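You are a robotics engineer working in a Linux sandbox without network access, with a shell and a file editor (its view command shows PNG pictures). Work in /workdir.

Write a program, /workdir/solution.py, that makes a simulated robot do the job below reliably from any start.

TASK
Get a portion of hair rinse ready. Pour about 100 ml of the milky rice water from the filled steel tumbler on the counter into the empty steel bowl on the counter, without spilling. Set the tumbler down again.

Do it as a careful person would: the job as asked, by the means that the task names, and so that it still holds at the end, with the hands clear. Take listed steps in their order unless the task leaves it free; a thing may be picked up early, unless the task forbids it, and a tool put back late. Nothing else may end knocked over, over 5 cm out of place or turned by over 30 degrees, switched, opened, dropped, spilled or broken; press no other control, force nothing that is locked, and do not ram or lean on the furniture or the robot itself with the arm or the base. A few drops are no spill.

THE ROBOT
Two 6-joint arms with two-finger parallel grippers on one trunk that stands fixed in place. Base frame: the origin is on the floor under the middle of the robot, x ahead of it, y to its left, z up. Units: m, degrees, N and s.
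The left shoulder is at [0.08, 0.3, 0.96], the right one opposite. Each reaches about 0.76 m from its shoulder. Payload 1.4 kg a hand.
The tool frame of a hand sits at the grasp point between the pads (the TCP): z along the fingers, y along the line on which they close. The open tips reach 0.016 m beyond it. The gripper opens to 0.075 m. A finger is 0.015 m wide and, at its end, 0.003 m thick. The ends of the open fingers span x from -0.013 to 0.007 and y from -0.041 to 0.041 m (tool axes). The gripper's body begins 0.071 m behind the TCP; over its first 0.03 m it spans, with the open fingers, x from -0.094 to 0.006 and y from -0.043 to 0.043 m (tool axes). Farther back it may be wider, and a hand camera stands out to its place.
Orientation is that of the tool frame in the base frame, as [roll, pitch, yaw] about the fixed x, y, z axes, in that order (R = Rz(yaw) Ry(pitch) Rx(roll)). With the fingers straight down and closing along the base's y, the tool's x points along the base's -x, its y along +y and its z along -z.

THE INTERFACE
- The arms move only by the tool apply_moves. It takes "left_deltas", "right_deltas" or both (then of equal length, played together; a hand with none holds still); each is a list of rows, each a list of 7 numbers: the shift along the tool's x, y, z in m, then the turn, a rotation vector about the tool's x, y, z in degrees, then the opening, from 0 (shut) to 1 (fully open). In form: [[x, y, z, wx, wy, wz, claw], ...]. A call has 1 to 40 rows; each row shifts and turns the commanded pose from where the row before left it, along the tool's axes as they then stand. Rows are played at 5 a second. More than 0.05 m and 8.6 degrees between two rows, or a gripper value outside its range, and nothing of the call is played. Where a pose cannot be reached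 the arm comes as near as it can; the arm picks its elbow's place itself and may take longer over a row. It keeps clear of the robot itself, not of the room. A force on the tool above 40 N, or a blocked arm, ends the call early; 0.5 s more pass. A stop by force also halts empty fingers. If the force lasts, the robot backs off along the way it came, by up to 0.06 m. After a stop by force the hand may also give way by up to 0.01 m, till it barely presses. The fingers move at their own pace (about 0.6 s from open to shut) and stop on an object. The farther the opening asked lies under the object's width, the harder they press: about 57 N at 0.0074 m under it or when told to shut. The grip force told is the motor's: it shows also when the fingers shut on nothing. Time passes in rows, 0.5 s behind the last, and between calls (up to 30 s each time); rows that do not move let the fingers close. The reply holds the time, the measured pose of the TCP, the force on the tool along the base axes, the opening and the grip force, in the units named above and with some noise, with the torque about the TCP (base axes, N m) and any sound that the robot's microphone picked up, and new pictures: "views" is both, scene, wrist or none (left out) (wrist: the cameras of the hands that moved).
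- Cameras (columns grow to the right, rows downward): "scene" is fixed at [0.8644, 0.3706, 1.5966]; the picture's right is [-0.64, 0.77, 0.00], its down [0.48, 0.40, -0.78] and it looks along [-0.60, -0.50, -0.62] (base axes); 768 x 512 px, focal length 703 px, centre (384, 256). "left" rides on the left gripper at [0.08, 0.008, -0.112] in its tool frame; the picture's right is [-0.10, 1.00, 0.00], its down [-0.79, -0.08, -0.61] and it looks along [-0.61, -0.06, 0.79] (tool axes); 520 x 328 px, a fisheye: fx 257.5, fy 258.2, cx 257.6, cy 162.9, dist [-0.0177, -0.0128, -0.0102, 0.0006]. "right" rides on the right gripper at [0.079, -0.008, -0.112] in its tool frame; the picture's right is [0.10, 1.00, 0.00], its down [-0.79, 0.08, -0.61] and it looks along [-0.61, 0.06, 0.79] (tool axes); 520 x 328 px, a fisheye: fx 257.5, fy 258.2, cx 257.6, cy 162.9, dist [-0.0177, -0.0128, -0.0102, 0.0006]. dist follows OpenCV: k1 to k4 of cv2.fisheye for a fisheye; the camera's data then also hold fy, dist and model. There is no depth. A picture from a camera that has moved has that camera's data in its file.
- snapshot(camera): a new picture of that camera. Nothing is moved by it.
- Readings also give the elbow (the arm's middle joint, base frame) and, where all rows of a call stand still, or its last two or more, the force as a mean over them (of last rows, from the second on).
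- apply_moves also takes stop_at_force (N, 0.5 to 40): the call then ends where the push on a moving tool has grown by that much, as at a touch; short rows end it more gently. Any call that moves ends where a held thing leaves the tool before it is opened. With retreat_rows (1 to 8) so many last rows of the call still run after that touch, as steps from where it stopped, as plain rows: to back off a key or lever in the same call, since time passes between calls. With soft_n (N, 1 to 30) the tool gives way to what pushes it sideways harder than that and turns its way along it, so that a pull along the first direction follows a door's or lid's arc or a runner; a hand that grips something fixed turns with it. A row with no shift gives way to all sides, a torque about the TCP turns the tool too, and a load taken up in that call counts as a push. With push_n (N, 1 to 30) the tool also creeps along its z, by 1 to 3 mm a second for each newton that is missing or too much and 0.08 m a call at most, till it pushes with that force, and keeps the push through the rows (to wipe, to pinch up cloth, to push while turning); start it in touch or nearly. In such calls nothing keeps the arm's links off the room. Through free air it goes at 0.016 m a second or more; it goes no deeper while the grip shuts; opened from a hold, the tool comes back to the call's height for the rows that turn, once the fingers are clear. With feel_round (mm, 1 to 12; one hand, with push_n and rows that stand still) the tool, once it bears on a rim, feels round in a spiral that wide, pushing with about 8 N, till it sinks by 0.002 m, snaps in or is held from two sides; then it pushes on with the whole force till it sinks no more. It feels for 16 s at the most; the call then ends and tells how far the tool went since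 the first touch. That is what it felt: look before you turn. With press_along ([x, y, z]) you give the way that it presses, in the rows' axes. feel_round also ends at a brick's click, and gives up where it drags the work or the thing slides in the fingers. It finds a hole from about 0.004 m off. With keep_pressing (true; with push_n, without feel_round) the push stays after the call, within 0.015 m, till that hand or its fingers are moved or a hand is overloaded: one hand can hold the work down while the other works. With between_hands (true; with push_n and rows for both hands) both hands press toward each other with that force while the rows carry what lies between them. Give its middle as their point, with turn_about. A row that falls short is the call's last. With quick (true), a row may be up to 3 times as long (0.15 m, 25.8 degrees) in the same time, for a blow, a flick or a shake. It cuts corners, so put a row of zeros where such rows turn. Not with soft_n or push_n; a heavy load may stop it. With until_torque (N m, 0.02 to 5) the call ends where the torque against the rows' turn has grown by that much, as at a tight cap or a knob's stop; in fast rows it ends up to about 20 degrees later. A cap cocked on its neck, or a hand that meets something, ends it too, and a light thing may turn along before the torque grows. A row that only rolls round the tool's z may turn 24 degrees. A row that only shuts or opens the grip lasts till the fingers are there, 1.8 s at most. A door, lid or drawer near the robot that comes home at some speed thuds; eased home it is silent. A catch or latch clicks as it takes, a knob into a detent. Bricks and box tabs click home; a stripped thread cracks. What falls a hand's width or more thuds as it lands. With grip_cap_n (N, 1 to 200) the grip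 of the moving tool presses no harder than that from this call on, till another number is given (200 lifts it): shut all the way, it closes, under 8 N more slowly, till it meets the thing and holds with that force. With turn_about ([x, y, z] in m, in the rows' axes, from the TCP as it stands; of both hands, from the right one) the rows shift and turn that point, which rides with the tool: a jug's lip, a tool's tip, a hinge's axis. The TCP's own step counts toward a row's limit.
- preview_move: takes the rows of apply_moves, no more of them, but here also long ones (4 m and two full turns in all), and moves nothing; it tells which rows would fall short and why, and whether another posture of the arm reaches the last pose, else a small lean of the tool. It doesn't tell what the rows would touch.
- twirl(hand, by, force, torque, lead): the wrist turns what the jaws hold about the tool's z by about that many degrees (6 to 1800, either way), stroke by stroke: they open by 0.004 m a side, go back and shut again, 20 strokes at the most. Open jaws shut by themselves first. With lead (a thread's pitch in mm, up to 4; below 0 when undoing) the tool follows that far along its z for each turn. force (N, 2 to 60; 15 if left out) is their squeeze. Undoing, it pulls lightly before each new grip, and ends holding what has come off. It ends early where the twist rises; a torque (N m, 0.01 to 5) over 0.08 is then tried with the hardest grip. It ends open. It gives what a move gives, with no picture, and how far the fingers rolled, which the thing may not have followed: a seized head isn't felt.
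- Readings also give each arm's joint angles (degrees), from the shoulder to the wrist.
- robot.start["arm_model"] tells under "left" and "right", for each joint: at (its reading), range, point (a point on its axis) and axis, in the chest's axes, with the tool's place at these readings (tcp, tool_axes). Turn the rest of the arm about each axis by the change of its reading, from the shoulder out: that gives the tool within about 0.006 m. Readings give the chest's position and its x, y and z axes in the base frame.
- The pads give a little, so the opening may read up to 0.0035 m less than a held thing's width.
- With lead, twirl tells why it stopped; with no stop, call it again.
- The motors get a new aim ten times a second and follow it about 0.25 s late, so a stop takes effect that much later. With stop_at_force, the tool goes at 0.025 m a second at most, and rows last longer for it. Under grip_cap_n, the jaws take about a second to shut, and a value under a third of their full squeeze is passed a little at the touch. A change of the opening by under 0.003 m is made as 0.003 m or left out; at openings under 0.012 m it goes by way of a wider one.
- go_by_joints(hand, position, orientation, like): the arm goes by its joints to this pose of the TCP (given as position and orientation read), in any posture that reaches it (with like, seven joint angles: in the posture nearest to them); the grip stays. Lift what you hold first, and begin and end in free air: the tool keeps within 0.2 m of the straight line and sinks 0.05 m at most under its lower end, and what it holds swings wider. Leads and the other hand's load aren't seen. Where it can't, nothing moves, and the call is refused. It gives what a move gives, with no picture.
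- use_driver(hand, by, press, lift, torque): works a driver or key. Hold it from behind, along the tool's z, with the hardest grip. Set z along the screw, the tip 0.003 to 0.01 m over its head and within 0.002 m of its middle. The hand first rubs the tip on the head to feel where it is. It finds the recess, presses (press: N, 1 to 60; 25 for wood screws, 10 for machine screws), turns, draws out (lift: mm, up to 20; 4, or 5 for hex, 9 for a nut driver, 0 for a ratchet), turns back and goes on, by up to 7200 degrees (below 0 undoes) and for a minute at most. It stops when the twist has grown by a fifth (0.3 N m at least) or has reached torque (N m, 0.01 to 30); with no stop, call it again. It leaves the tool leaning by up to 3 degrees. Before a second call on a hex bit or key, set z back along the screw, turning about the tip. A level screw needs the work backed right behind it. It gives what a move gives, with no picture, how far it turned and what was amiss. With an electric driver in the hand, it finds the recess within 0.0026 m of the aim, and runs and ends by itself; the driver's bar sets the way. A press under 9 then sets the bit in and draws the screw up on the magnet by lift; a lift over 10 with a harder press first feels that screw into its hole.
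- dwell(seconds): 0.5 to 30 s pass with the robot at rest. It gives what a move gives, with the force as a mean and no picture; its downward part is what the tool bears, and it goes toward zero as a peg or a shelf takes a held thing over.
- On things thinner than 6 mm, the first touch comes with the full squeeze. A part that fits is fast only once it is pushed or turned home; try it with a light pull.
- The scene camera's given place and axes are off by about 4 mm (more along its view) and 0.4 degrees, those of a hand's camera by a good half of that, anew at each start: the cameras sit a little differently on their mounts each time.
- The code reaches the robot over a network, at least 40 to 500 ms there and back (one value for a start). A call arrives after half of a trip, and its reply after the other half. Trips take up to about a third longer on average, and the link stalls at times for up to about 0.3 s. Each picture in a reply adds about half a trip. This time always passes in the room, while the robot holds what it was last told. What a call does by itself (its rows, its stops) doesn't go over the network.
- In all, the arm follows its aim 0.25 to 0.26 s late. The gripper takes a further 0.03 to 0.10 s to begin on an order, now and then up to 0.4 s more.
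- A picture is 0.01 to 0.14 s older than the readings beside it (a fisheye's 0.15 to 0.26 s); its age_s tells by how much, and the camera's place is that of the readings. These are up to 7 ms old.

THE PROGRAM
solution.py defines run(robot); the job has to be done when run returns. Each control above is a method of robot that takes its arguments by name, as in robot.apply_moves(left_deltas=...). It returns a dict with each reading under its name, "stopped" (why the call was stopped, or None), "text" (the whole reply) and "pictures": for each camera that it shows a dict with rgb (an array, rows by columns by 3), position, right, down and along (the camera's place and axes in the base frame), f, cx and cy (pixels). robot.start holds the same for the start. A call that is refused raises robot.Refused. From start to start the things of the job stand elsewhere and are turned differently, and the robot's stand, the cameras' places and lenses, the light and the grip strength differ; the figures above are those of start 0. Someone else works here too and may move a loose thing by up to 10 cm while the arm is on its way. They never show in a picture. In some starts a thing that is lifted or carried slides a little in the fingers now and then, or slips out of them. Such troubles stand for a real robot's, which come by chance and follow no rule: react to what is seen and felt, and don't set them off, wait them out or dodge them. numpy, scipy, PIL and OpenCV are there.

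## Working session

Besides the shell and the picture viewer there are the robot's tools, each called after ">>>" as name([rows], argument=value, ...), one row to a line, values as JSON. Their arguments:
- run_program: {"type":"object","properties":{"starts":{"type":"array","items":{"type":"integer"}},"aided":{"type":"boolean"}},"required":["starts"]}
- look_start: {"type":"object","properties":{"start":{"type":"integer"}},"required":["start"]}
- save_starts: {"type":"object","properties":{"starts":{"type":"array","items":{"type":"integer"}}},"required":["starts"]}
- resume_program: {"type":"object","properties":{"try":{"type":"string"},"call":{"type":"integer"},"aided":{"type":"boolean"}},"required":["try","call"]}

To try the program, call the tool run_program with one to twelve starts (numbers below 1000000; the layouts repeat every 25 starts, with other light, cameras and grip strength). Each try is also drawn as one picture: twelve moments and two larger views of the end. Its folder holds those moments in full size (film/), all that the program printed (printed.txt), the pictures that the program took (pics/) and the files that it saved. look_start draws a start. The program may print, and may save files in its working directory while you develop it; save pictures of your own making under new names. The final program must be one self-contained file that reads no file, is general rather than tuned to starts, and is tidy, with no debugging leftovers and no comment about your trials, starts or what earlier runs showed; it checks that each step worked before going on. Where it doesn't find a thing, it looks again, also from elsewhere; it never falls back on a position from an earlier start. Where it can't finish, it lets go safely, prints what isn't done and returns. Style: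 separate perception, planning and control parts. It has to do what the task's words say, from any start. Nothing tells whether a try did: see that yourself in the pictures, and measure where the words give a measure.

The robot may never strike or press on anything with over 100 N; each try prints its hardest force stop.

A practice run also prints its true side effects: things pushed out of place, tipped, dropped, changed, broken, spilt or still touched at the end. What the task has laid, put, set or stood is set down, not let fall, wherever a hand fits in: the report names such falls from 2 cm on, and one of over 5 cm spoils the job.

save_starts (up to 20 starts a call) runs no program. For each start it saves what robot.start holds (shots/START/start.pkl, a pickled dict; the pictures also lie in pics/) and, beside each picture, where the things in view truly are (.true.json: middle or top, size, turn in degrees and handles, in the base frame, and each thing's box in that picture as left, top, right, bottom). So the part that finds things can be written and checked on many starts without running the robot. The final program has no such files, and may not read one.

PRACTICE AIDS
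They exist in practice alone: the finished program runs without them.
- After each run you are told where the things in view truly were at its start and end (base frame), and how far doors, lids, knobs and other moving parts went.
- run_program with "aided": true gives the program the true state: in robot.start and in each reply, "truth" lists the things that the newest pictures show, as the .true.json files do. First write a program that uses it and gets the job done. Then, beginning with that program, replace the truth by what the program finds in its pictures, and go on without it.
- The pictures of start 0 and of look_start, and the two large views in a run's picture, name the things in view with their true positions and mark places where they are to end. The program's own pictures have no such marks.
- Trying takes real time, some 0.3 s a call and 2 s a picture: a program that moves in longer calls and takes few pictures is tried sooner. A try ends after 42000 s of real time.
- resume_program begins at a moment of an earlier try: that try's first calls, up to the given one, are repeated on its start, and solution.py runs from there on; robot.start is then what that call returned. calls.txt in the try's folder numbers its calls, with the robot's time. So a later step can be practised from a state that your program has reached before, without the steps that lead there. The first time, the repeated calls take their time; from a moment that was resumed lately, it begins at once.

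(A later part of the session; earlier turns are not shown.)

View /workdir/dev/sheet0.png

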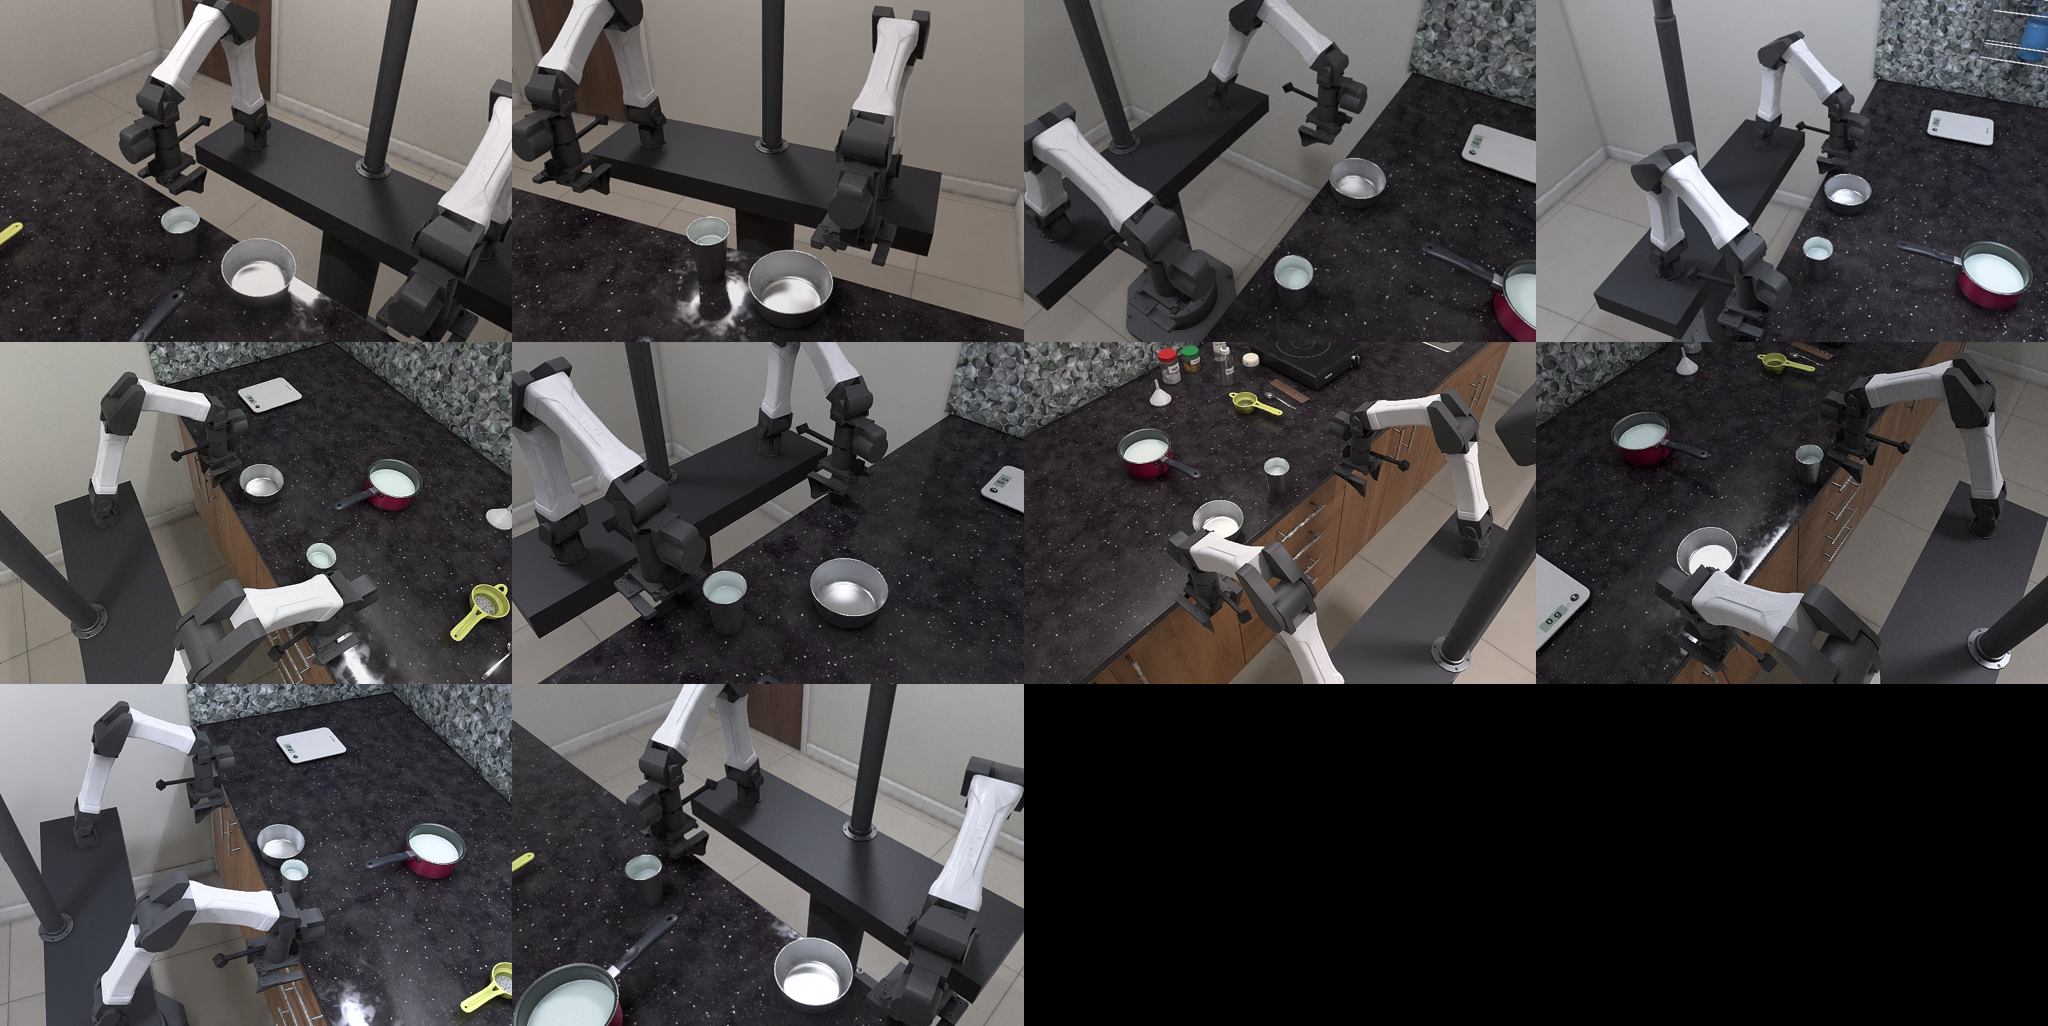

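View /workdir/dev/sheet10.png

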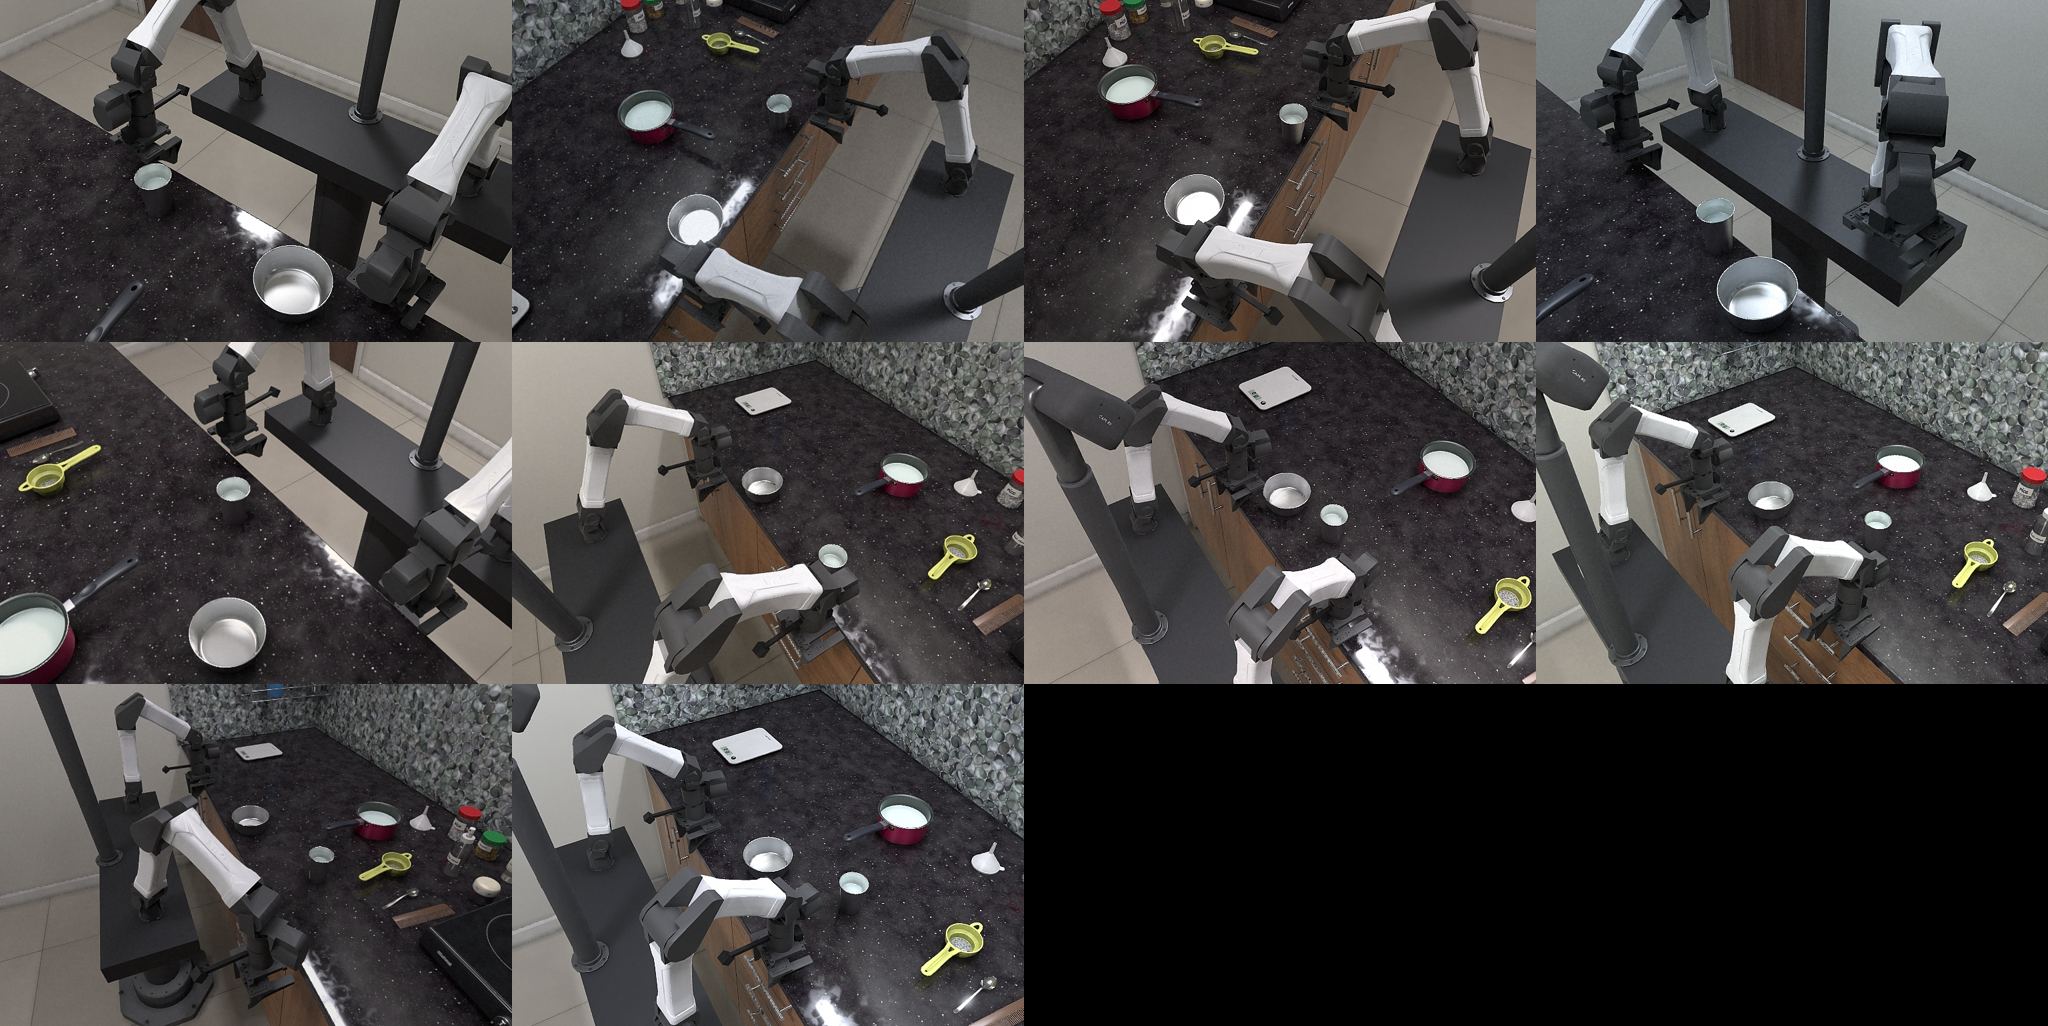

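View /workdir/dev/sheet20.png

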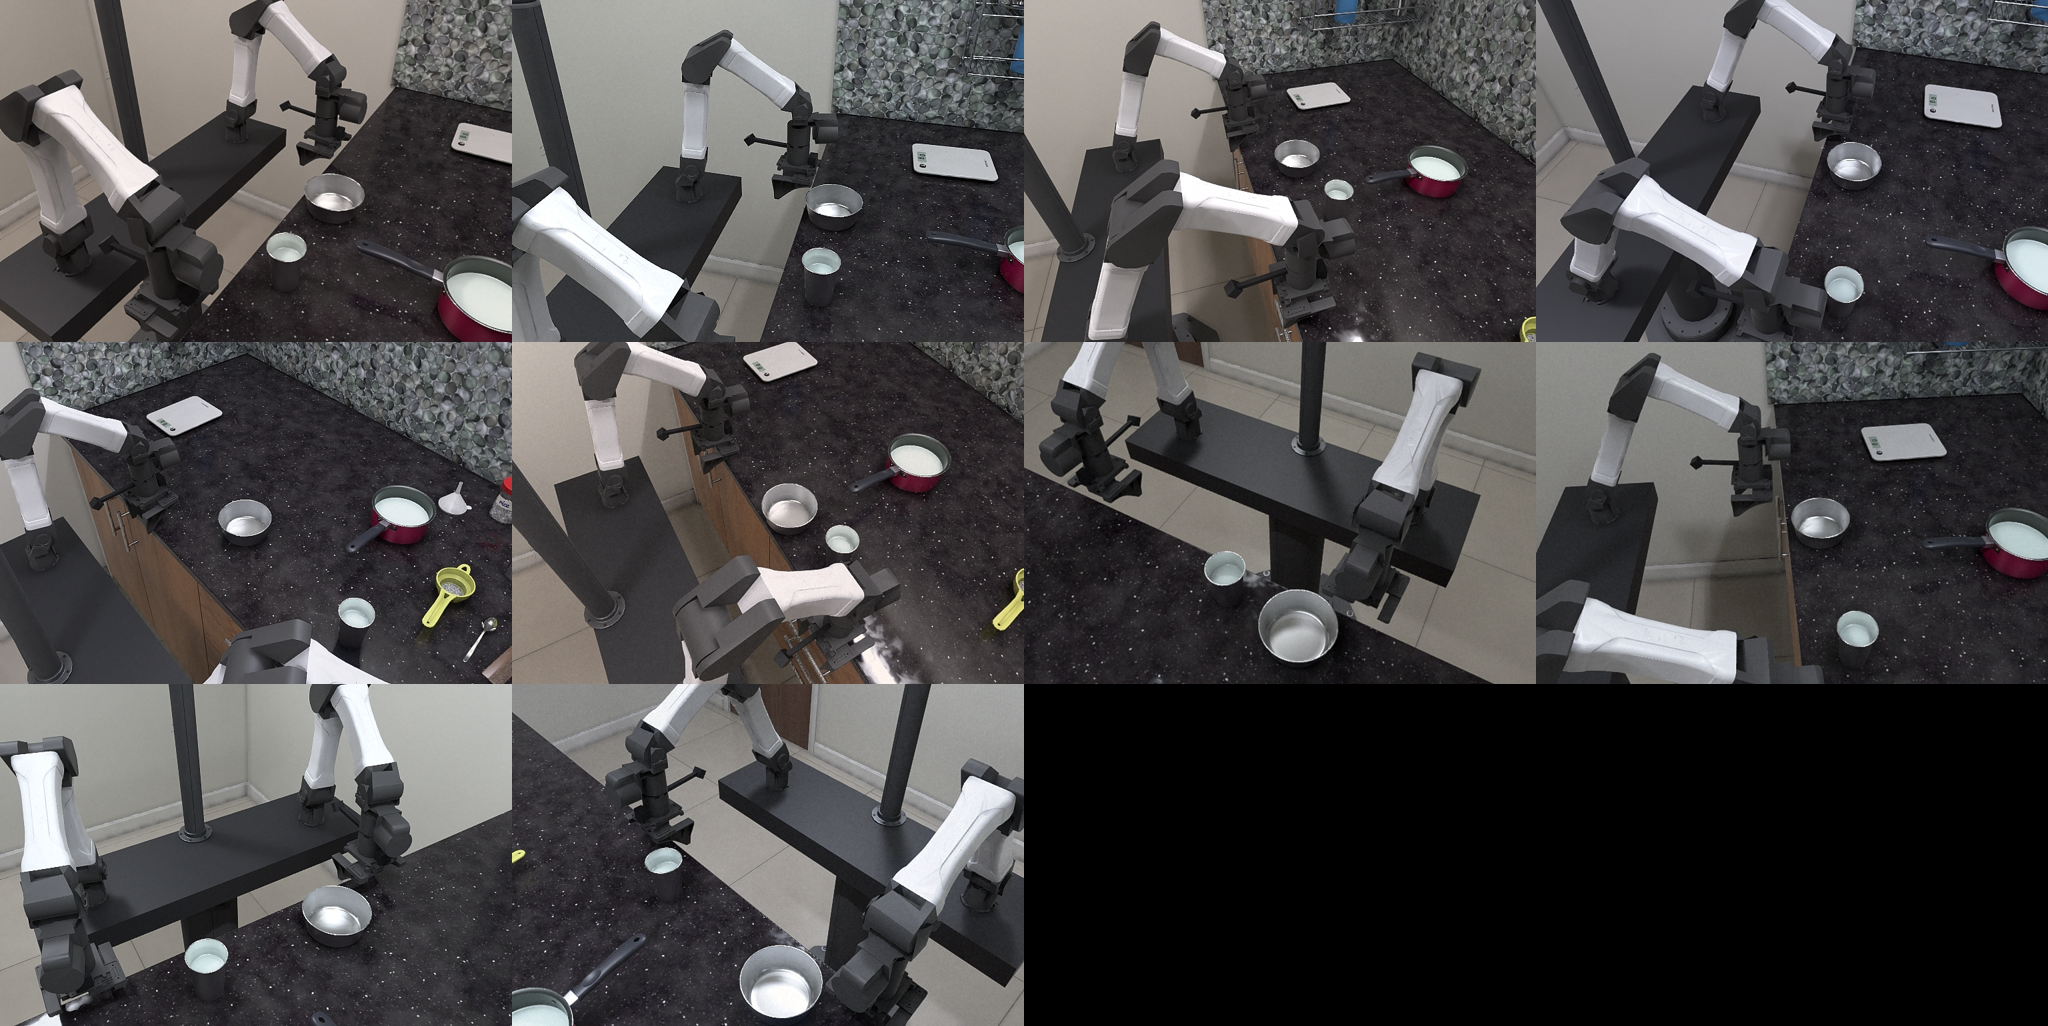

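```bash
cd /workdir; cat > dev/crops.py <<'E'
import json
from PIL import Image
for name,tag,half,sc in (('steel tumbler','t',60,3),('steel bowl','b',72,2.5)):
    W=Image.new('RGB',(360*5,360*4))
    for s in range(20):
        t=json.load(open(f'shots/{s}/pics/000_scene.true.json'))['things']
        b=[x for x in t if x['name']==name][0]['box']
        cx,cy=(b[0]+b[2])//2,(b[1]+b[3])//2
        im=Image.open(f'shots/{s}/pics/000_scene.png').crop((cx-half,cy-half,cx+half,cy+half)).resize((360,360),Image.BICUBIC)
        W.paste(im,(360*(s%5),360*(s//5)))
    W.save(f'dev/crop_{tag}.png')
E
python3 dev/crops.py
```

```text
(no output)
```

View /workdir/dev/crop_t.png

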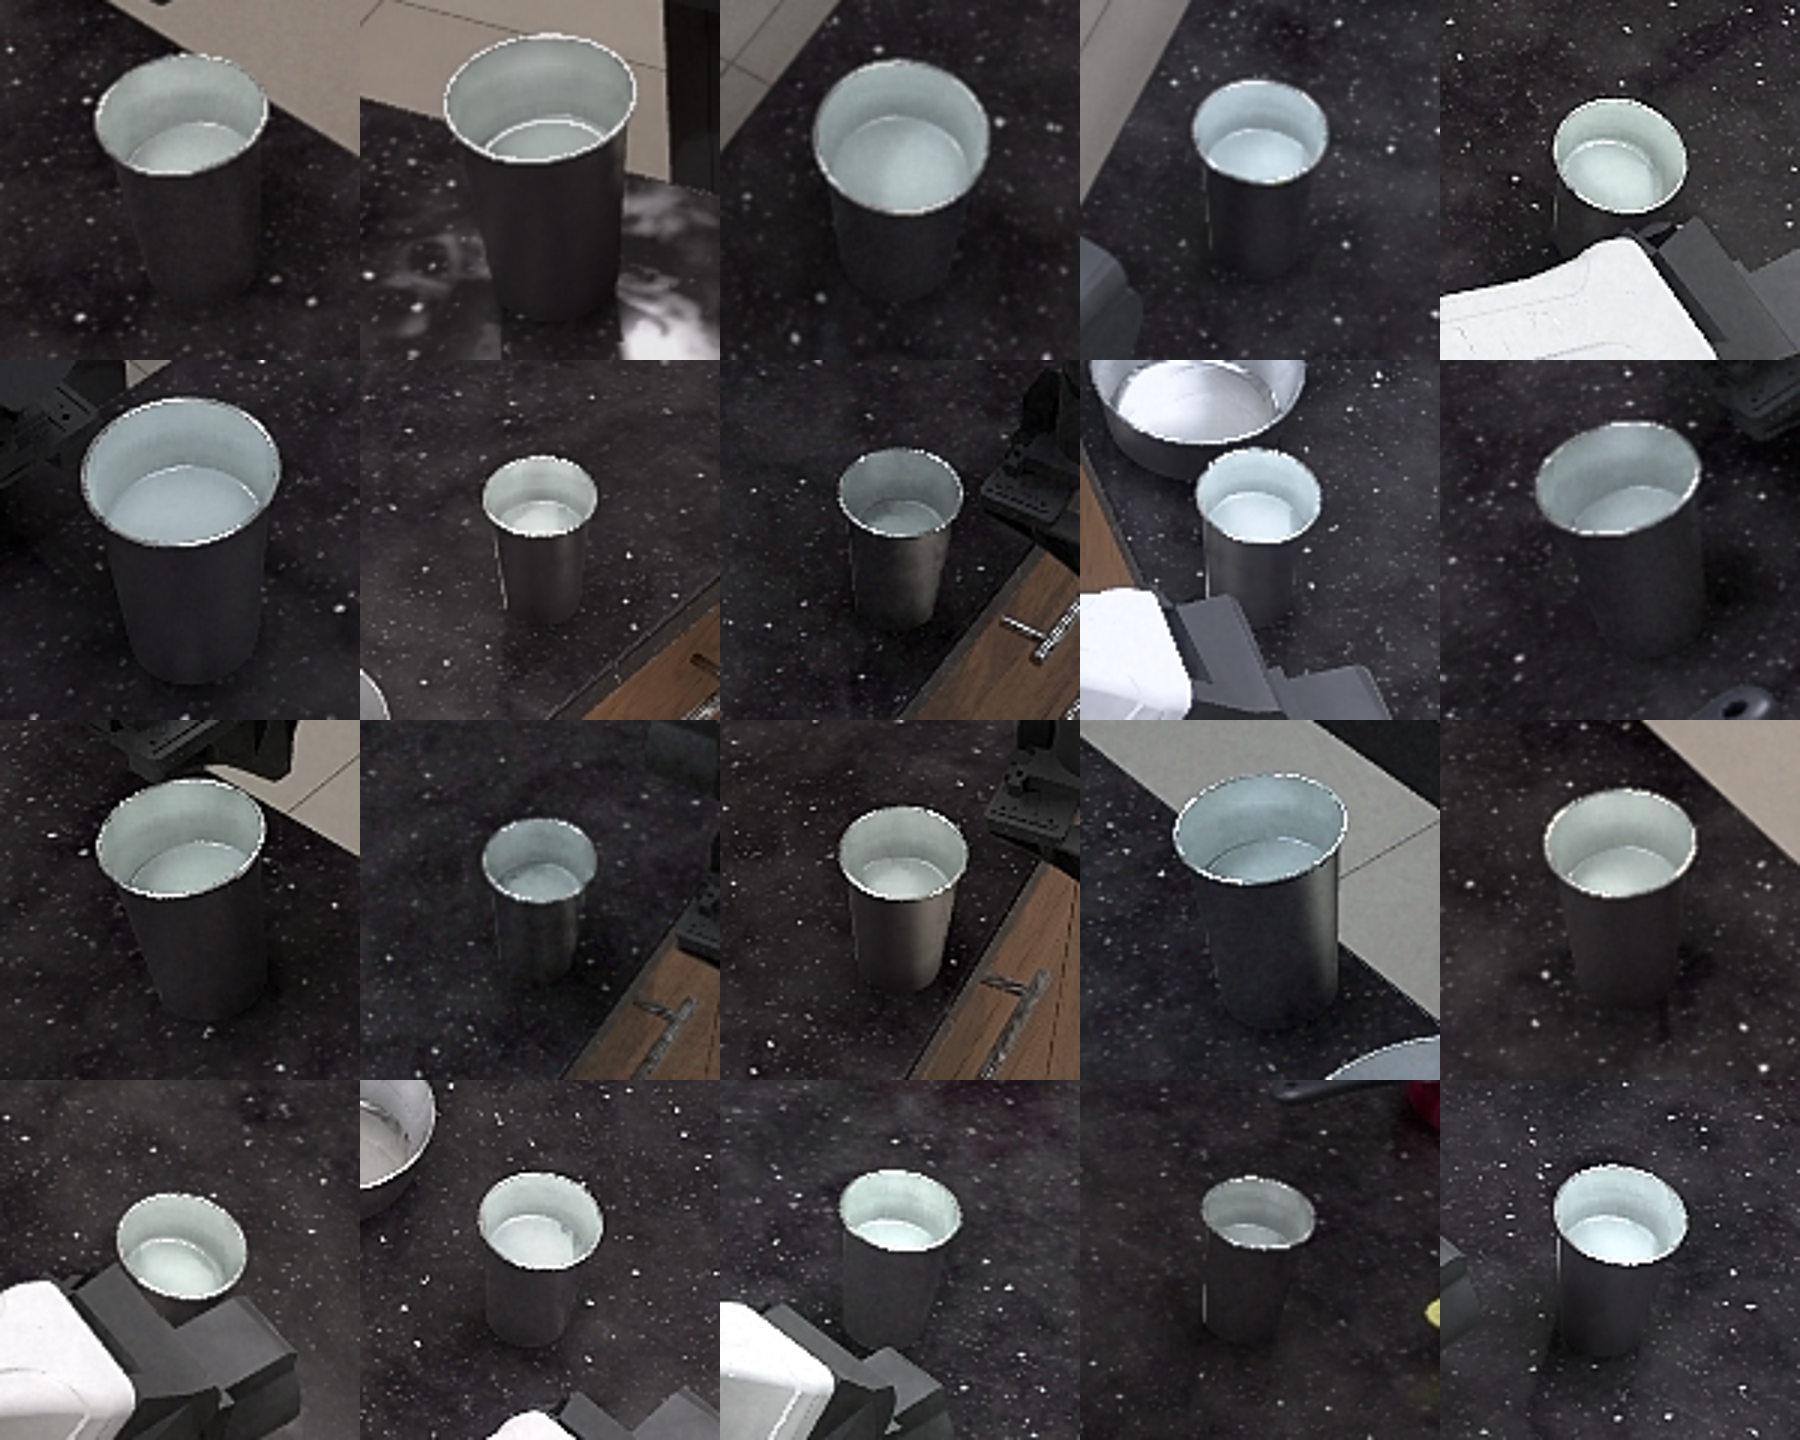

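View /workdir/dev/crop_b.png

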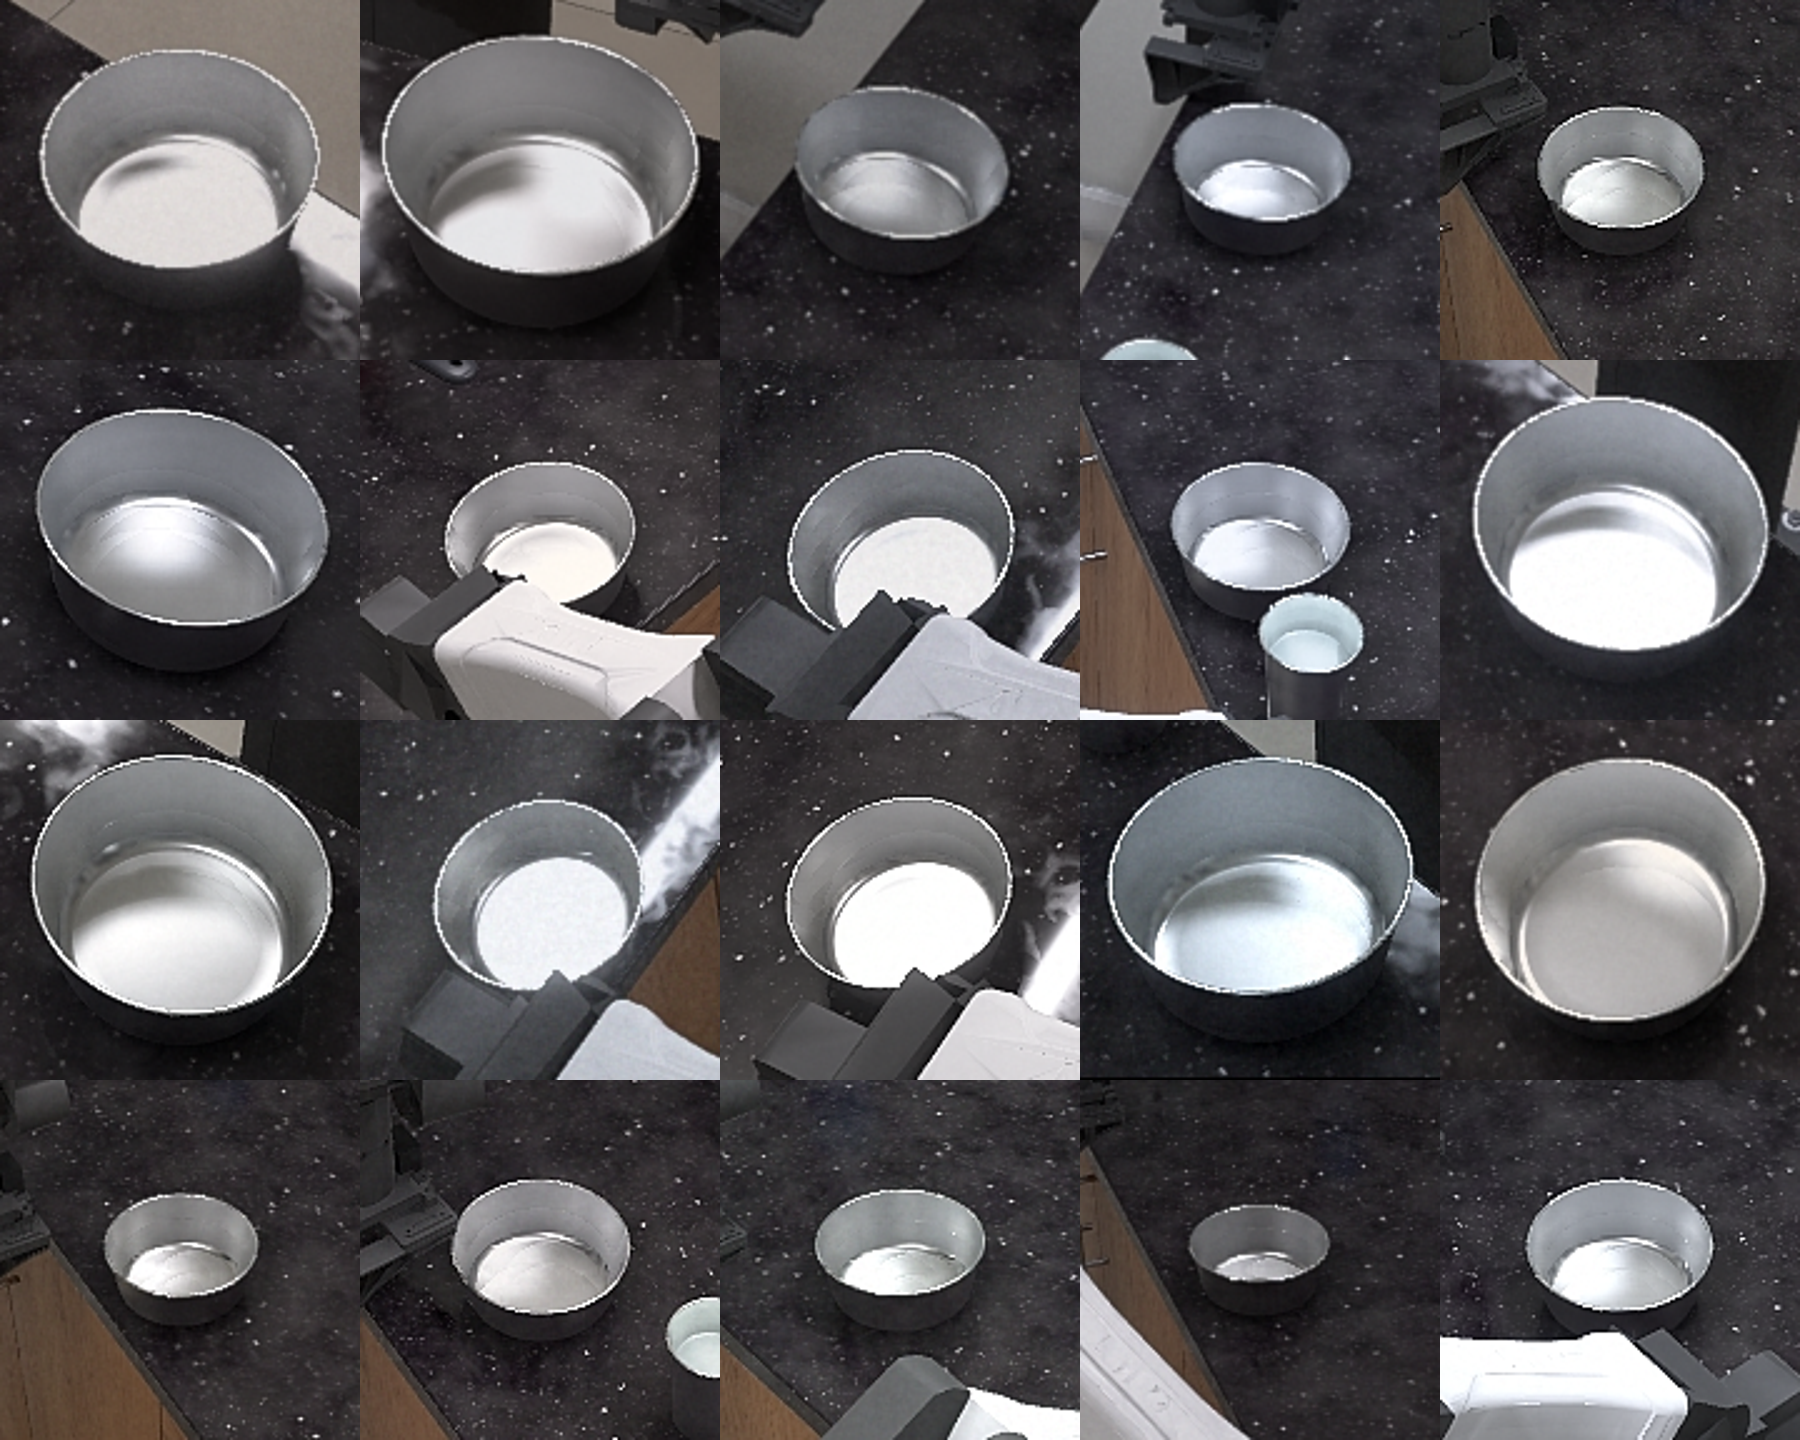

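```bash
cd /workdir; cat > dev/kin.py <<'E'
import numpy as np
from scipy.spatial.transform import Rotation as Rot
def unit(v): v=np.asarray(v,float); return v/np.linalg.norm(v)
def rot(axis,deg): return Rot.from_rotvec(unit(axis)*np.radians(deg)).as_matrix()
def rpy(o): return Rot.from_euler('xyz',o,degrees=True).as_matrix()
def fk(start,side,q):
    m=start['arm_model'][side]; c=np.array(start['chest position'])
    R=np.eye(3); t=np.zeros(3); pts=[]
    for a,p,at,qq in zip(m['axis'],m['point'],m['at'],q):
        p=np.array(p); pts.append(R@p+t+c)
        if np.linalg.norm(a)<.5: continue
        Q=rot(a,qq-at); t=R@(p-Q@p)+t; R=R@Q
    return R@np.array(m['tcp'])+t+c, R@np.array(m['tool_axes']).T, pts
if __name__=='__main__':
    import pickle
    np.set_printoptions(precision=4,suppress=True)
    for s in (0,2,13,9):
        d=pickle.load(open(f'shots/{s}/start.pkl','rb'))
        for side in ('left','right'):
            p,R,pts=fk(d,side,[0,0,0,90,0,90,0])
            print(s,side,d['arm_model'][side]['at'],p,R.round(3).tolist()); print(np.array(pts).tolist().__repr__()[:0],np.round(pts,4).tolist())
E
python3 dev/kin.py
```

```text
0 left [-0.25, 7.83, 0.0, 118.26, 53.29, 90.45, -0.12] [0.5653 0.3    1.2401] [[-0.0, 0.0, 1.0], [0.0, 1.0, -0.0], [-1.0, -0.0, -0.0]]
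 [[0.06, 0.3, 0.9192], [0.08, 0.3, 0.9601], [0.08, 0.3, 0.9601], [0.08, 0.3, 1.2241], [0.325, 0.2999, 1.2841], [0.399, 0.3, 1.3236], [0.4343, 0.3, 1.2841]]
0 right [-0.29, 7.85, 0.0, 118.38, 53.49, 90.25, -0.24] [ 0.5652 -0.3001  1.2401] [[0.0, 0.0, 1.0], [-0.0, 1.0, -0.0], [-1.0, 0.0, 0.0]]
 [[0.06, -0.3, 0.9192], [0.08, -0.3, 0.9601], [0.08, -0.3, 0.9601], [0.0799, -0.3, 1.2241], [0.325, -0.2999, 1.2841], [0.3989, -0.3, 1.3236], [0.4343, -0.3, 1.2841]]
2 left [-0.25, 26.58, 0.0, 93.05, 60.16, 89.64, -0.28] [0.5652 0.2998 1.2399] [[0.0, 0.0, 1.0], [-0.0, 1.0, -0.0], [-1.0, -0.0, 0.0]]
 [[0.0599, 0.2999, 0.919], [0.0799, 0.2999, 0.9599], [0.0799, 0.2999, 0.9599], [0.0799, 0.2999, 1.2239], [0.325, 0.2998, 1.2839], [0.3989, 0.2999, 1.3233], [0.4343, 0.2999, 1.2839]]
2 right [0.25, 26.58, 0.0, 93.34, 59.84, 90.41, -0.24] [ 0.5652 -0.3001  1.2399] [[0.0, -0.0, 1.0], [0.0, 1.0, -0.0], [-1.0, 0.0, 0.0]]
 [[0.0599, -0.3001, 0.919], [0.0799, -0.3001, 0.9599], [0.0799, -0.3001, 0.9599], [0.0799, -0.3001, 1.2239], [0.3249, -0.3001, 1.2839], [0.3989, -0.3, 1.3234], [0.4342, -0.3001, 1.2839]]
13 left [-36.19, 1.46, 0.0, 90.88, 87.76, 90.42, -35.83] [0.5653 0.2999 1.2401] [[0.0, -0.0, 1.0], [0.0, 1.0, -0.0], [-1.0, 0.0, 0.0]]
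 [[0.06, 0.2999, 0.919], [0.08, 0.2999, 0.9599], [0.08, 0.2999, 0.9599], [0.08, 0.2998, 1.2239], [0.3249, 0.2998, 1.2839], [0.399, 0.2999, 1.3235], [0.4342, 0.2999, 1.284]]
13 right [10.92, 7.7, 0.0, 118.7, 53.5, 89.68, 10.91] [ 0.5652 -0.3001  1.2399] [[-0.0, -0.0, 1.0], [-0.0, 1.0, 0.0], [-1.0, -0.0, -0.0]]
 [[0.06, -0.3001, 0.919], [0.08, -0.3001, 0.9599], [0.08, -0.3001, 0.9599], [0.0799, -0.3001, 1.2239], [0.3249, -0.3001, 1.2839], [0.3989, -0.3001, 1.3234], [0.4342, -0.3001, 1.2839]]
9 left [-15.53, 7.34, 0.0, 119.11, 53.64, 90.38, -15.93] [0.5652 0.3003 1.2399] [[-0.0, -0.0, 1.0], [-0.0, 1.0, 0.0], [-1.0, -0.0, -0.0]]
 [[0.0599, 0.3002, 0.9191], [0.0799, 0.3001, 0.96], [0.0799, 0.3001, 0.96], [0.0799, 0.3002, 1.224], [0.3249, 0.3002, 1.2839], [0.399, 0.3003, 1.3234], [0.4342, 0.3002, 1.2839]]
9 right [10.98, 7.66, 0.0, 118.67, 53.33, 89.94, 10.99] [ 0.5652 -0.2999  1.24  ] [[0.0, 0.0, 1.0], [-0.0, 1.0, -0.0], [-1.0, -0.0, 0.0]]
 [[0.0599, -0.2998, 0.9191], [0.0799, -0.2998, 0.96], [0.0799, -0.2998, 0.96], [0.0799, -0.2998, 1.224], [0.3248, -0.2998, 1.284], [0.3989, -0.2998, 1.3236], [0.4341, -0.2998, 1.2841]]
```

```bash
cd /workdir; cat >> dev/kin.py <<'E'
R0=np.array([[0,0,1.],[0,1,0],[-1,0,0]])
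LO=np.array([-148,-88,2,-88,2,-118.]); HI=np.array([173,118,175,88,178,118.])
def ik(side,p,R):
    sg=1 if side=='right' else -1
    p=np.asarray(p,float); R=np.asarray(R,float)
    W=p-0.166*R[...,2]-0.044*R[...,0]-np.array([0.06,-0.3*sg,0.96])
    yaw=np.arctan2(W[...,1],W[...,0]); r=np.hypot(W[...,0],W[...,1])-0.02
    c,s=np.cos(yaw),np.sin(yaw)
    def loc(v): return c*v[...,0]+s*v[...,1], -s*v[...,0]+c*v[...,1], v[...,2]
    zx,zy,zz=loc(R[...,2])
    phi=np.arctan2(-zz,zx); sw=np.arcsin(np.clip(zy,-1,1))
    xx,xy,xz=loc(R[...,0]); yx,yy,yz=loc(R[...,1])
    ux,uz=np.sin(phi),np.cos(phi)
    roll=np.arctan2(yx*ux+yz*uz,-(xx*ux+xz*uz))
    a=r-0.074*np.cos(phi); b=W[...,2]+0.074*np.sin(phi)
    L1,L2=0.264,np.hypot(.245,.06); d=np.hypot(a,b)
    bend=np.arccos(np.clip((d*d-L1*L1-L2*L2)/(2*L1*L2),-1,1))
    q2=np.arctan2(a,b)-np.arctan2(L2*np.sin(bend),L1+L2*np.cos(bend))
    q3=bend+np.arctan2(.06,.245)
    q4=phi-q2-q3+np.pi/2
    q=np.degrees(np.stack([sg*yaw,q2,q3,q4,np.pi/2-sg*sw,sg*roll],-1))
    return q,L1+L2-d
def hand(heading,pitch): return rot([0,0,1],heading)@rot([0,1,0],pitch)@R0
E
cat > dev/feas.py <<'E'
import sys; sys.path.insert(0,'dev')
from kin import *
import pickle,json
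np.set_printoptions(precision=1,suppress=True,linewidth=200)
d=pickle.load(open('shots/9/start.pkl','rb'))
for side in('left','right'):
    q=[20,30,0,70,-20,60,75]; p,R,_=fk(d,side,q); print(ik(side,p,R))
def margin(side,p,R):
    q,sl=ik(side,p,R); return np.minimum(np.minimum(q-LO,HI-q).min(-1)/1000*1.5,sl)
for s in range(25):
    t={x['name']:x for x in json.load(open(f'shots/{s}/pics/000_scene.true.json'))['things']}
    T=np.array(t['steel tumbler']['centre']); B=np.array(t['steel bowl']['centre'])
    out=[]
    for side in('right','left'):
      for p in (25,35):
        g=max((float(margin(side,[T[0],T[1],.935],hand(h,p))),h) for h in range(-90,91,5))
        best=(-9,)
        for h in range(-100,101,10):
            for beta in (-120,-105,-90,-75,-60,60,75,90,105,120):
                dirv=np.array([np.cos(np.radians(h+beta)),np.sin(np.radians(h+beta)),0]); ax=np.cross([0,0,1],dirv)
                lip=np.array([B[0],B[1],.98])-0.0*dirv
                ps=[];Rs=[]
                for th in (35,50,65,80):
                    Q=rot(ax,th); ps.append(lip-Q@(dirv*.0345+[0,0,.04])+[0,0,max(0,.06*np.cos(np.radians(th))-.02)]); Rs.append(Q@hand(h,p))
                m=float(margin(side,np.array(ps),np.array(Rs)).min())
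                best=max(best,(m,h,beta))
        out.append(f'{side[0]}{p}: g {g[0]*1000:4.0f} h{g[1]:3d} pour {best[0]*1000:4.0f} h{best[1]:3d} b{best[2]:4d}')
    print(s,' | '.join(out))
E
python3 dev/feas.py
```

```text
(array([ 20.,  30.,  70., -20.,  60.,  75.]), np.float64(0.060861518874480824))
(array([ 20. ,  30. ,  69.9, -19.9,  60.1,  75. ]), np.float64(0.060687810672595655))
0 r25: g   69 h 55 pour   77 h 60 b  60 | r35: g   83 h-10 pour   69 h 70 b  60 | l25: g  113 h-50 pour   74 h-20 b  60 | l35: g   77 h-50 pour   71 h-10 b  60
1 r25: g   96 h 25 pour   58 h 50 b -90 | r35: g  110 h 30 pour   44 h 60 b 105 | l25: g   72 h  0 pour   74 h 10 b  60 | l35: g   85 h-60 pour   70 h 20 b  60
2 r25: g  111 h 25 pour   18 h 40 b-120 | r35: g  105 h 15 pour   -4 h 50 b 120 | l25: g    0 h-40 pour   75 h-30 b -60 | l35: g  -35 h-40 pour   71 h-40 b -60
3 r25: g   58 h 55 pour   76 h 30 b -60 | r35: g   71 h 55 pour   70 h 20 b -60 | l25: g  110 h-55 pour   76 h-50 b -60 | l35: g   74 h-55 pour   71 h  0 b  60
4 r25: g   83 h 45 pour   52 h 40 b 105 | r35: g   97 h 40 pour   37 h 40 b 120 | l25: g   73 h-45 pour   71 h-30 b -60 | l35: g   38 h-45 pour   68 h-40 b -60
5 r25: g   62 h-20 pour   73 h 10 b -60 | r35: g   75 h-20 pour   63 h 20 b -75 | l25: g   96 h-50 pour   67 h-10 b  60 | l35: g   60 h-50 pour   63 h-30 b -90
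6 r25: g  110 h 10 pour   38 h 40 b 105 | r35: g  109 h 20 pour   21 h 30 b-120 | l25: g   53 h-35 pour   77 h  0 b  60 | l35: g   18 h-35 pour   66 h-30 b -75
7 r25: g   79 h-15 pour   37 h 40 b 120 | r35: g   93 h-10 pour   15 h 50 b 120 | l25: g   54 h-45 pour   73 h-30 b -60 | l35: g   18 h-45 pour   70 h-40 b -60
8 r25: g  104 h 35 pour   61 h 40 b -90 | r35: g  120 h 15 pour   53 h 30 b 105 | l25: g   68 h-40 pour   70 h-30 b -75 | l35: g   33 h-40 pour   63 h-10 b  75
9 r25: g   69 h 50 pour   69 h 60 b  75 | r35: g   82 h-15 pour   62 h 60 b  90 | l25: g   93 h-50 pour   61 h-30 b -60 | l35: g   57 h-50 pour   62 h-40 b -60
10 r25: g   80 h 40 pour   61 h 50 b -90 | r35: g   95 h-10 pour   50 h 50 b 105 | l25: g   51 h-45 pour   75 h  0 b  60 | l35: g   15 h-45 pour   71 h 10 b  60
11 r25: g   97 h-10 pour   21 h 40 b-120 | r35: g  112 h 20 pour   -1 h 50 b 120 | l25: g  -18 h-45 pour   75 h-30 b -60 | l35: g  -53 h-45 pour   71 h-40 b -60
12 r25: g   80 h-10 pour   21 h 40 b 120 | r35: g   92 h -5 pour   -1 h 30 b-120 | l25: g   77 h-45 pour   70 h-20 b -75 | l35: g   41 h-45 pour   66 h-30 b -75
13 r25: g   96 h 35 pour   39 h 60 b-105 | r35: g  109 h 70 pour   22 h 70 b 120 | l25: g   51 h-70 pour   60 h-20 b -60 | l35: g   64 h 15 pour   60 h-30 b -60
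14 r25: g   79 h -5 pour  -23 h 30 b-120 | r35: g   91 h  0 pour  -45 h 40 b 120 | l25: g  115 h-35 pour   61 h-10 b -90 | l35: g   82 h-45 pour   54 h-20 b-105
15 r25: g  100 h 30 pour    6 h 40 b-120 | r35: g  114 h  0 pour  -16 h 50 b 120 | l25: g    4 h-45 pour   77 h-30 b -60 | l35: g  -31 h-45 pour   69 h-40 b -60
16 r25: g   90 h 10 pour   66 h 40 b -75 | r35: g  104 h 15 pour   63 h 50 b -90 | l25: g   97 h-55 pour   77 h  0 b  60 | l35: g  112 h-50 pour   70 h-50 b -60
17 r25: g  113 h 25 pour   59 h 50 b  90 | r35: g   88 h 15 pour   46 h 40 b-105 | l25: g    1 h-40 pour   71 h  0 b  60 | l35: g  -34 h-40 pour   69 h 10 b  60
18 r25: g   86 h-30 pour   72 h 50 b  60 | r35: g  100 h-25 pour   69 h 60 b  60 | l25: g -102 h-55 pour   77 h-20 b  60 | l35: g -135 h-55 pour   69 h-10 b  60
19 r25: g   98 h 30 pour   75 h 60 b  60 | r35: g  113 h  0 pour   68 h 70 b  60 | l25: g    7 h-45 pour   74 h-50 b -60 | l35: g  -28 h-45 pour   71 h-60 b -60
20 r25: g   71 h-10 pour   73 h 30 b -60 | r35: g   83 h 55 pour   67 h 60 b  75 | l25: g  112 h-55 pour   72 h  0 b  60 | l35: g   95 h-45 pour   67 h-50 b -60
21 r25: g   89 h 15 pour   37 h 50 b 120 | r35: g  102 h 20 pour   15 h 50 b-120 | l25: g   84 h-10 pour   69 h-20 b -60 | l35: g   97 h-15 pour   68 h 30 b  60
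22 r25: g  112 h 10 pour   53 h 50 b-105 | r35: g   97 h 20 pour   36 h 40 b-120 | l25: g   47 h-35 pour   77 h  0 b  60 | l35: g   11 h-35 pour   69 h 10 b  60
23 r25: g   88 h 35 pour   61 h 50 b -90 | r35: g  102 h 30 pour   54 h 40 b-105 | l25: g   13 h-45 pour   75 h  0 b  60 | l35: g  -22 h-45 pour   72 h 10 b  60
24 r25: g   65 h 30 pour   77 h 20 b -60 | r35: g   79 h-40 pour   66 h 50 b  75 | l25: g  -46 h-60 pour   76 h-50 b -60 | l35: g  -81 h-60 pour   68 h-60 b -60
```

```bash
cd /workdir; python3 - <<'E'
src=open('dev/kin.py').read()
a=src.index("if __name__"); b=src.index("R0=np.array")
open('dev/kin.py','w').write(src[:a]+src[b:])
E
cat > dev/explib.py <<'E'
import pickle
np.set_printoptions(precision=4,suppress=True,linewidth=200)
class Rig:
    def __init__(s,robot):
        s.r=robot; s.last=robot.start; s.n=0; s.log=[]
        s.cmd={k:s.pose(k) for k in('left','right')}
        s.grip={'left':1.,'right':1.}
        s.keep('start',robot.start)
    def pose(s,k): return np.array(s.last[k+'_position']),rpy(s.last[k+'_orientation'])
    def keep(s,tag,rep):
        s.last={**s.last,**rep}
        s.log.append((tag,dict(rep),{k:(v[0].copy(),v[1].copy()) for k,v in s.cmd.items()}))
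    def save(s): pickle.dump(s.log,open('log.pkl','wb'))
    def rows(s,k,path):
        p,R=s.cmd[k]; out=[]
        for p2,R2 in path:
            out.append([*(R.T@(p2-p)),*Rot.from_matrix(R.T@R2).as_rotvec(degrees=True),s.grip[k]]); p,R=p2,R2
        s.cmd[k]=(p,R); return [[float(v) for v in r] for r in out]
    def line(s,k,p2,R2,step=.03,turn=6,n=None):
        p,R=s.cmd[k]; w=Rot.from_matrix(R.T@R2).as_rotvec()
        n=n or max(1,int(np.ceil(1.5*max(np.linalg.norm(p2-p)/step,np.degrees(np.linalg.norm(w))/turn))))
        u=np.arange(1,n+1)/n; u=u*u*(3-2*u)
        return [(p+(p2-p)*a,R@Rot.from_rotvec(w*a).as_matrix()) for a in u]
    def play(s,tag,k,path,views='none',**kw):
        rows=s.rows(k,path)
        for i in range(0,len(rows),40):
            v=views if i+40>=len(rows) else 'none'
            if v!='none': kw['views']=v
            rep=s.r.apply_moves(**{k+'_deltas':rows[i:i+40]},**kw)
            s.keep(tag,rep)
        p,R=s.pose(k); pc,Rc=s.cmd[k]
        print(tag,k,'t',rep['time_s'],'err',(p-pc)*1000,Rot.from_matrix(R@Rc.T).as_rotvec(degrees=True).round(2),'F',rep[k+'_force'],'w',rep[k+'_width'],rep[k+'_grip_force'],'q',rep[k+'_joint angles'],rep['stopped'])
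        return rep
    def go(s,tag,k,p,R,views='none',step=.03,turn=6,**kw):
        return s.play(tag,k,s.line(k,np.array(p,float),R,step,turn)+[(np.array(p,float),R)]*2,views,**kw)
    def snap(s,tag,cam):
        rep=s.r.snapshot(camera=cam); s.keep(tag,rep); return rep
def truth(rep,name): return [t for t in rep['truth'] if t['name']==name][0]
E
cat > dev/exp1.py <<'E'
def run(robot):
    g=Rig(robot)
    print(type(robot.start['truth']))
    T=np.array(truth(robot.start,'steel tumbler')['centre']); B=np.array(truth(robot.start,'steel bowl')['centre'])
    try:
        for k in('right','left'):
            p,R=g.cmd[k]; g.go('up',k,[p[0]-.02,p[1],1.08],R)
        print(g.last['text'])
        print(robot.preview_move(right_deltas=[[0,0,0.0,0,0,0,1.]])['text'])
        h=np.degrees(np.arctan2(T[1]+.3,T[0]-.06)); d=rot([0,0,1],h)[:,0]
        hb=np.degrees(np.arctan2(B[1]-.3,B[0]-.06)); db=rot([0,0,1],hb)[:,0]
        g.go('lookB','left',np.r_[B[:2],1.06]-.08*db,hand(hb,90),'both')
        g.go('lookB2','left',np.r_[B[:2],1.03]-.02*db,hand(hb,90),'wrist')
        g.go('back','left',[.3,.35,1.1],hand(0,90))
        g.go('look90','right',np.r_[T[:2],1.04]-.02*d,hand(h,90),'both')
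        g.go('look60','right',np.r_[T[:2],1.04]-.03*d,hand(h,60),'wrist')
        g.go('look40','right',np.r_[T[:2],1.06]-.05*d,hand(h,40),'wrist')
        g.go('look25','right',np.r_[T[:2],1.08]-.06*d,hand(h,25),'wrist')
        g.go('pre1','right',np.r_[T[:2],1.0]-.08*d,hand(h,25),'both')
        g.go('pre2','right',np.r_[T[:2],.96]-.07*d,hand(h,25),'both')
        g.snap('pre2L','left')
        g.go('out','right',np.r_[T[:2],1.08]-.08*d,hand(h,25))
    finally: g.save()
E
cat dev/kin.py dev/explib.py dev/exp1.py > solution.py
```

```text
(no output)
```

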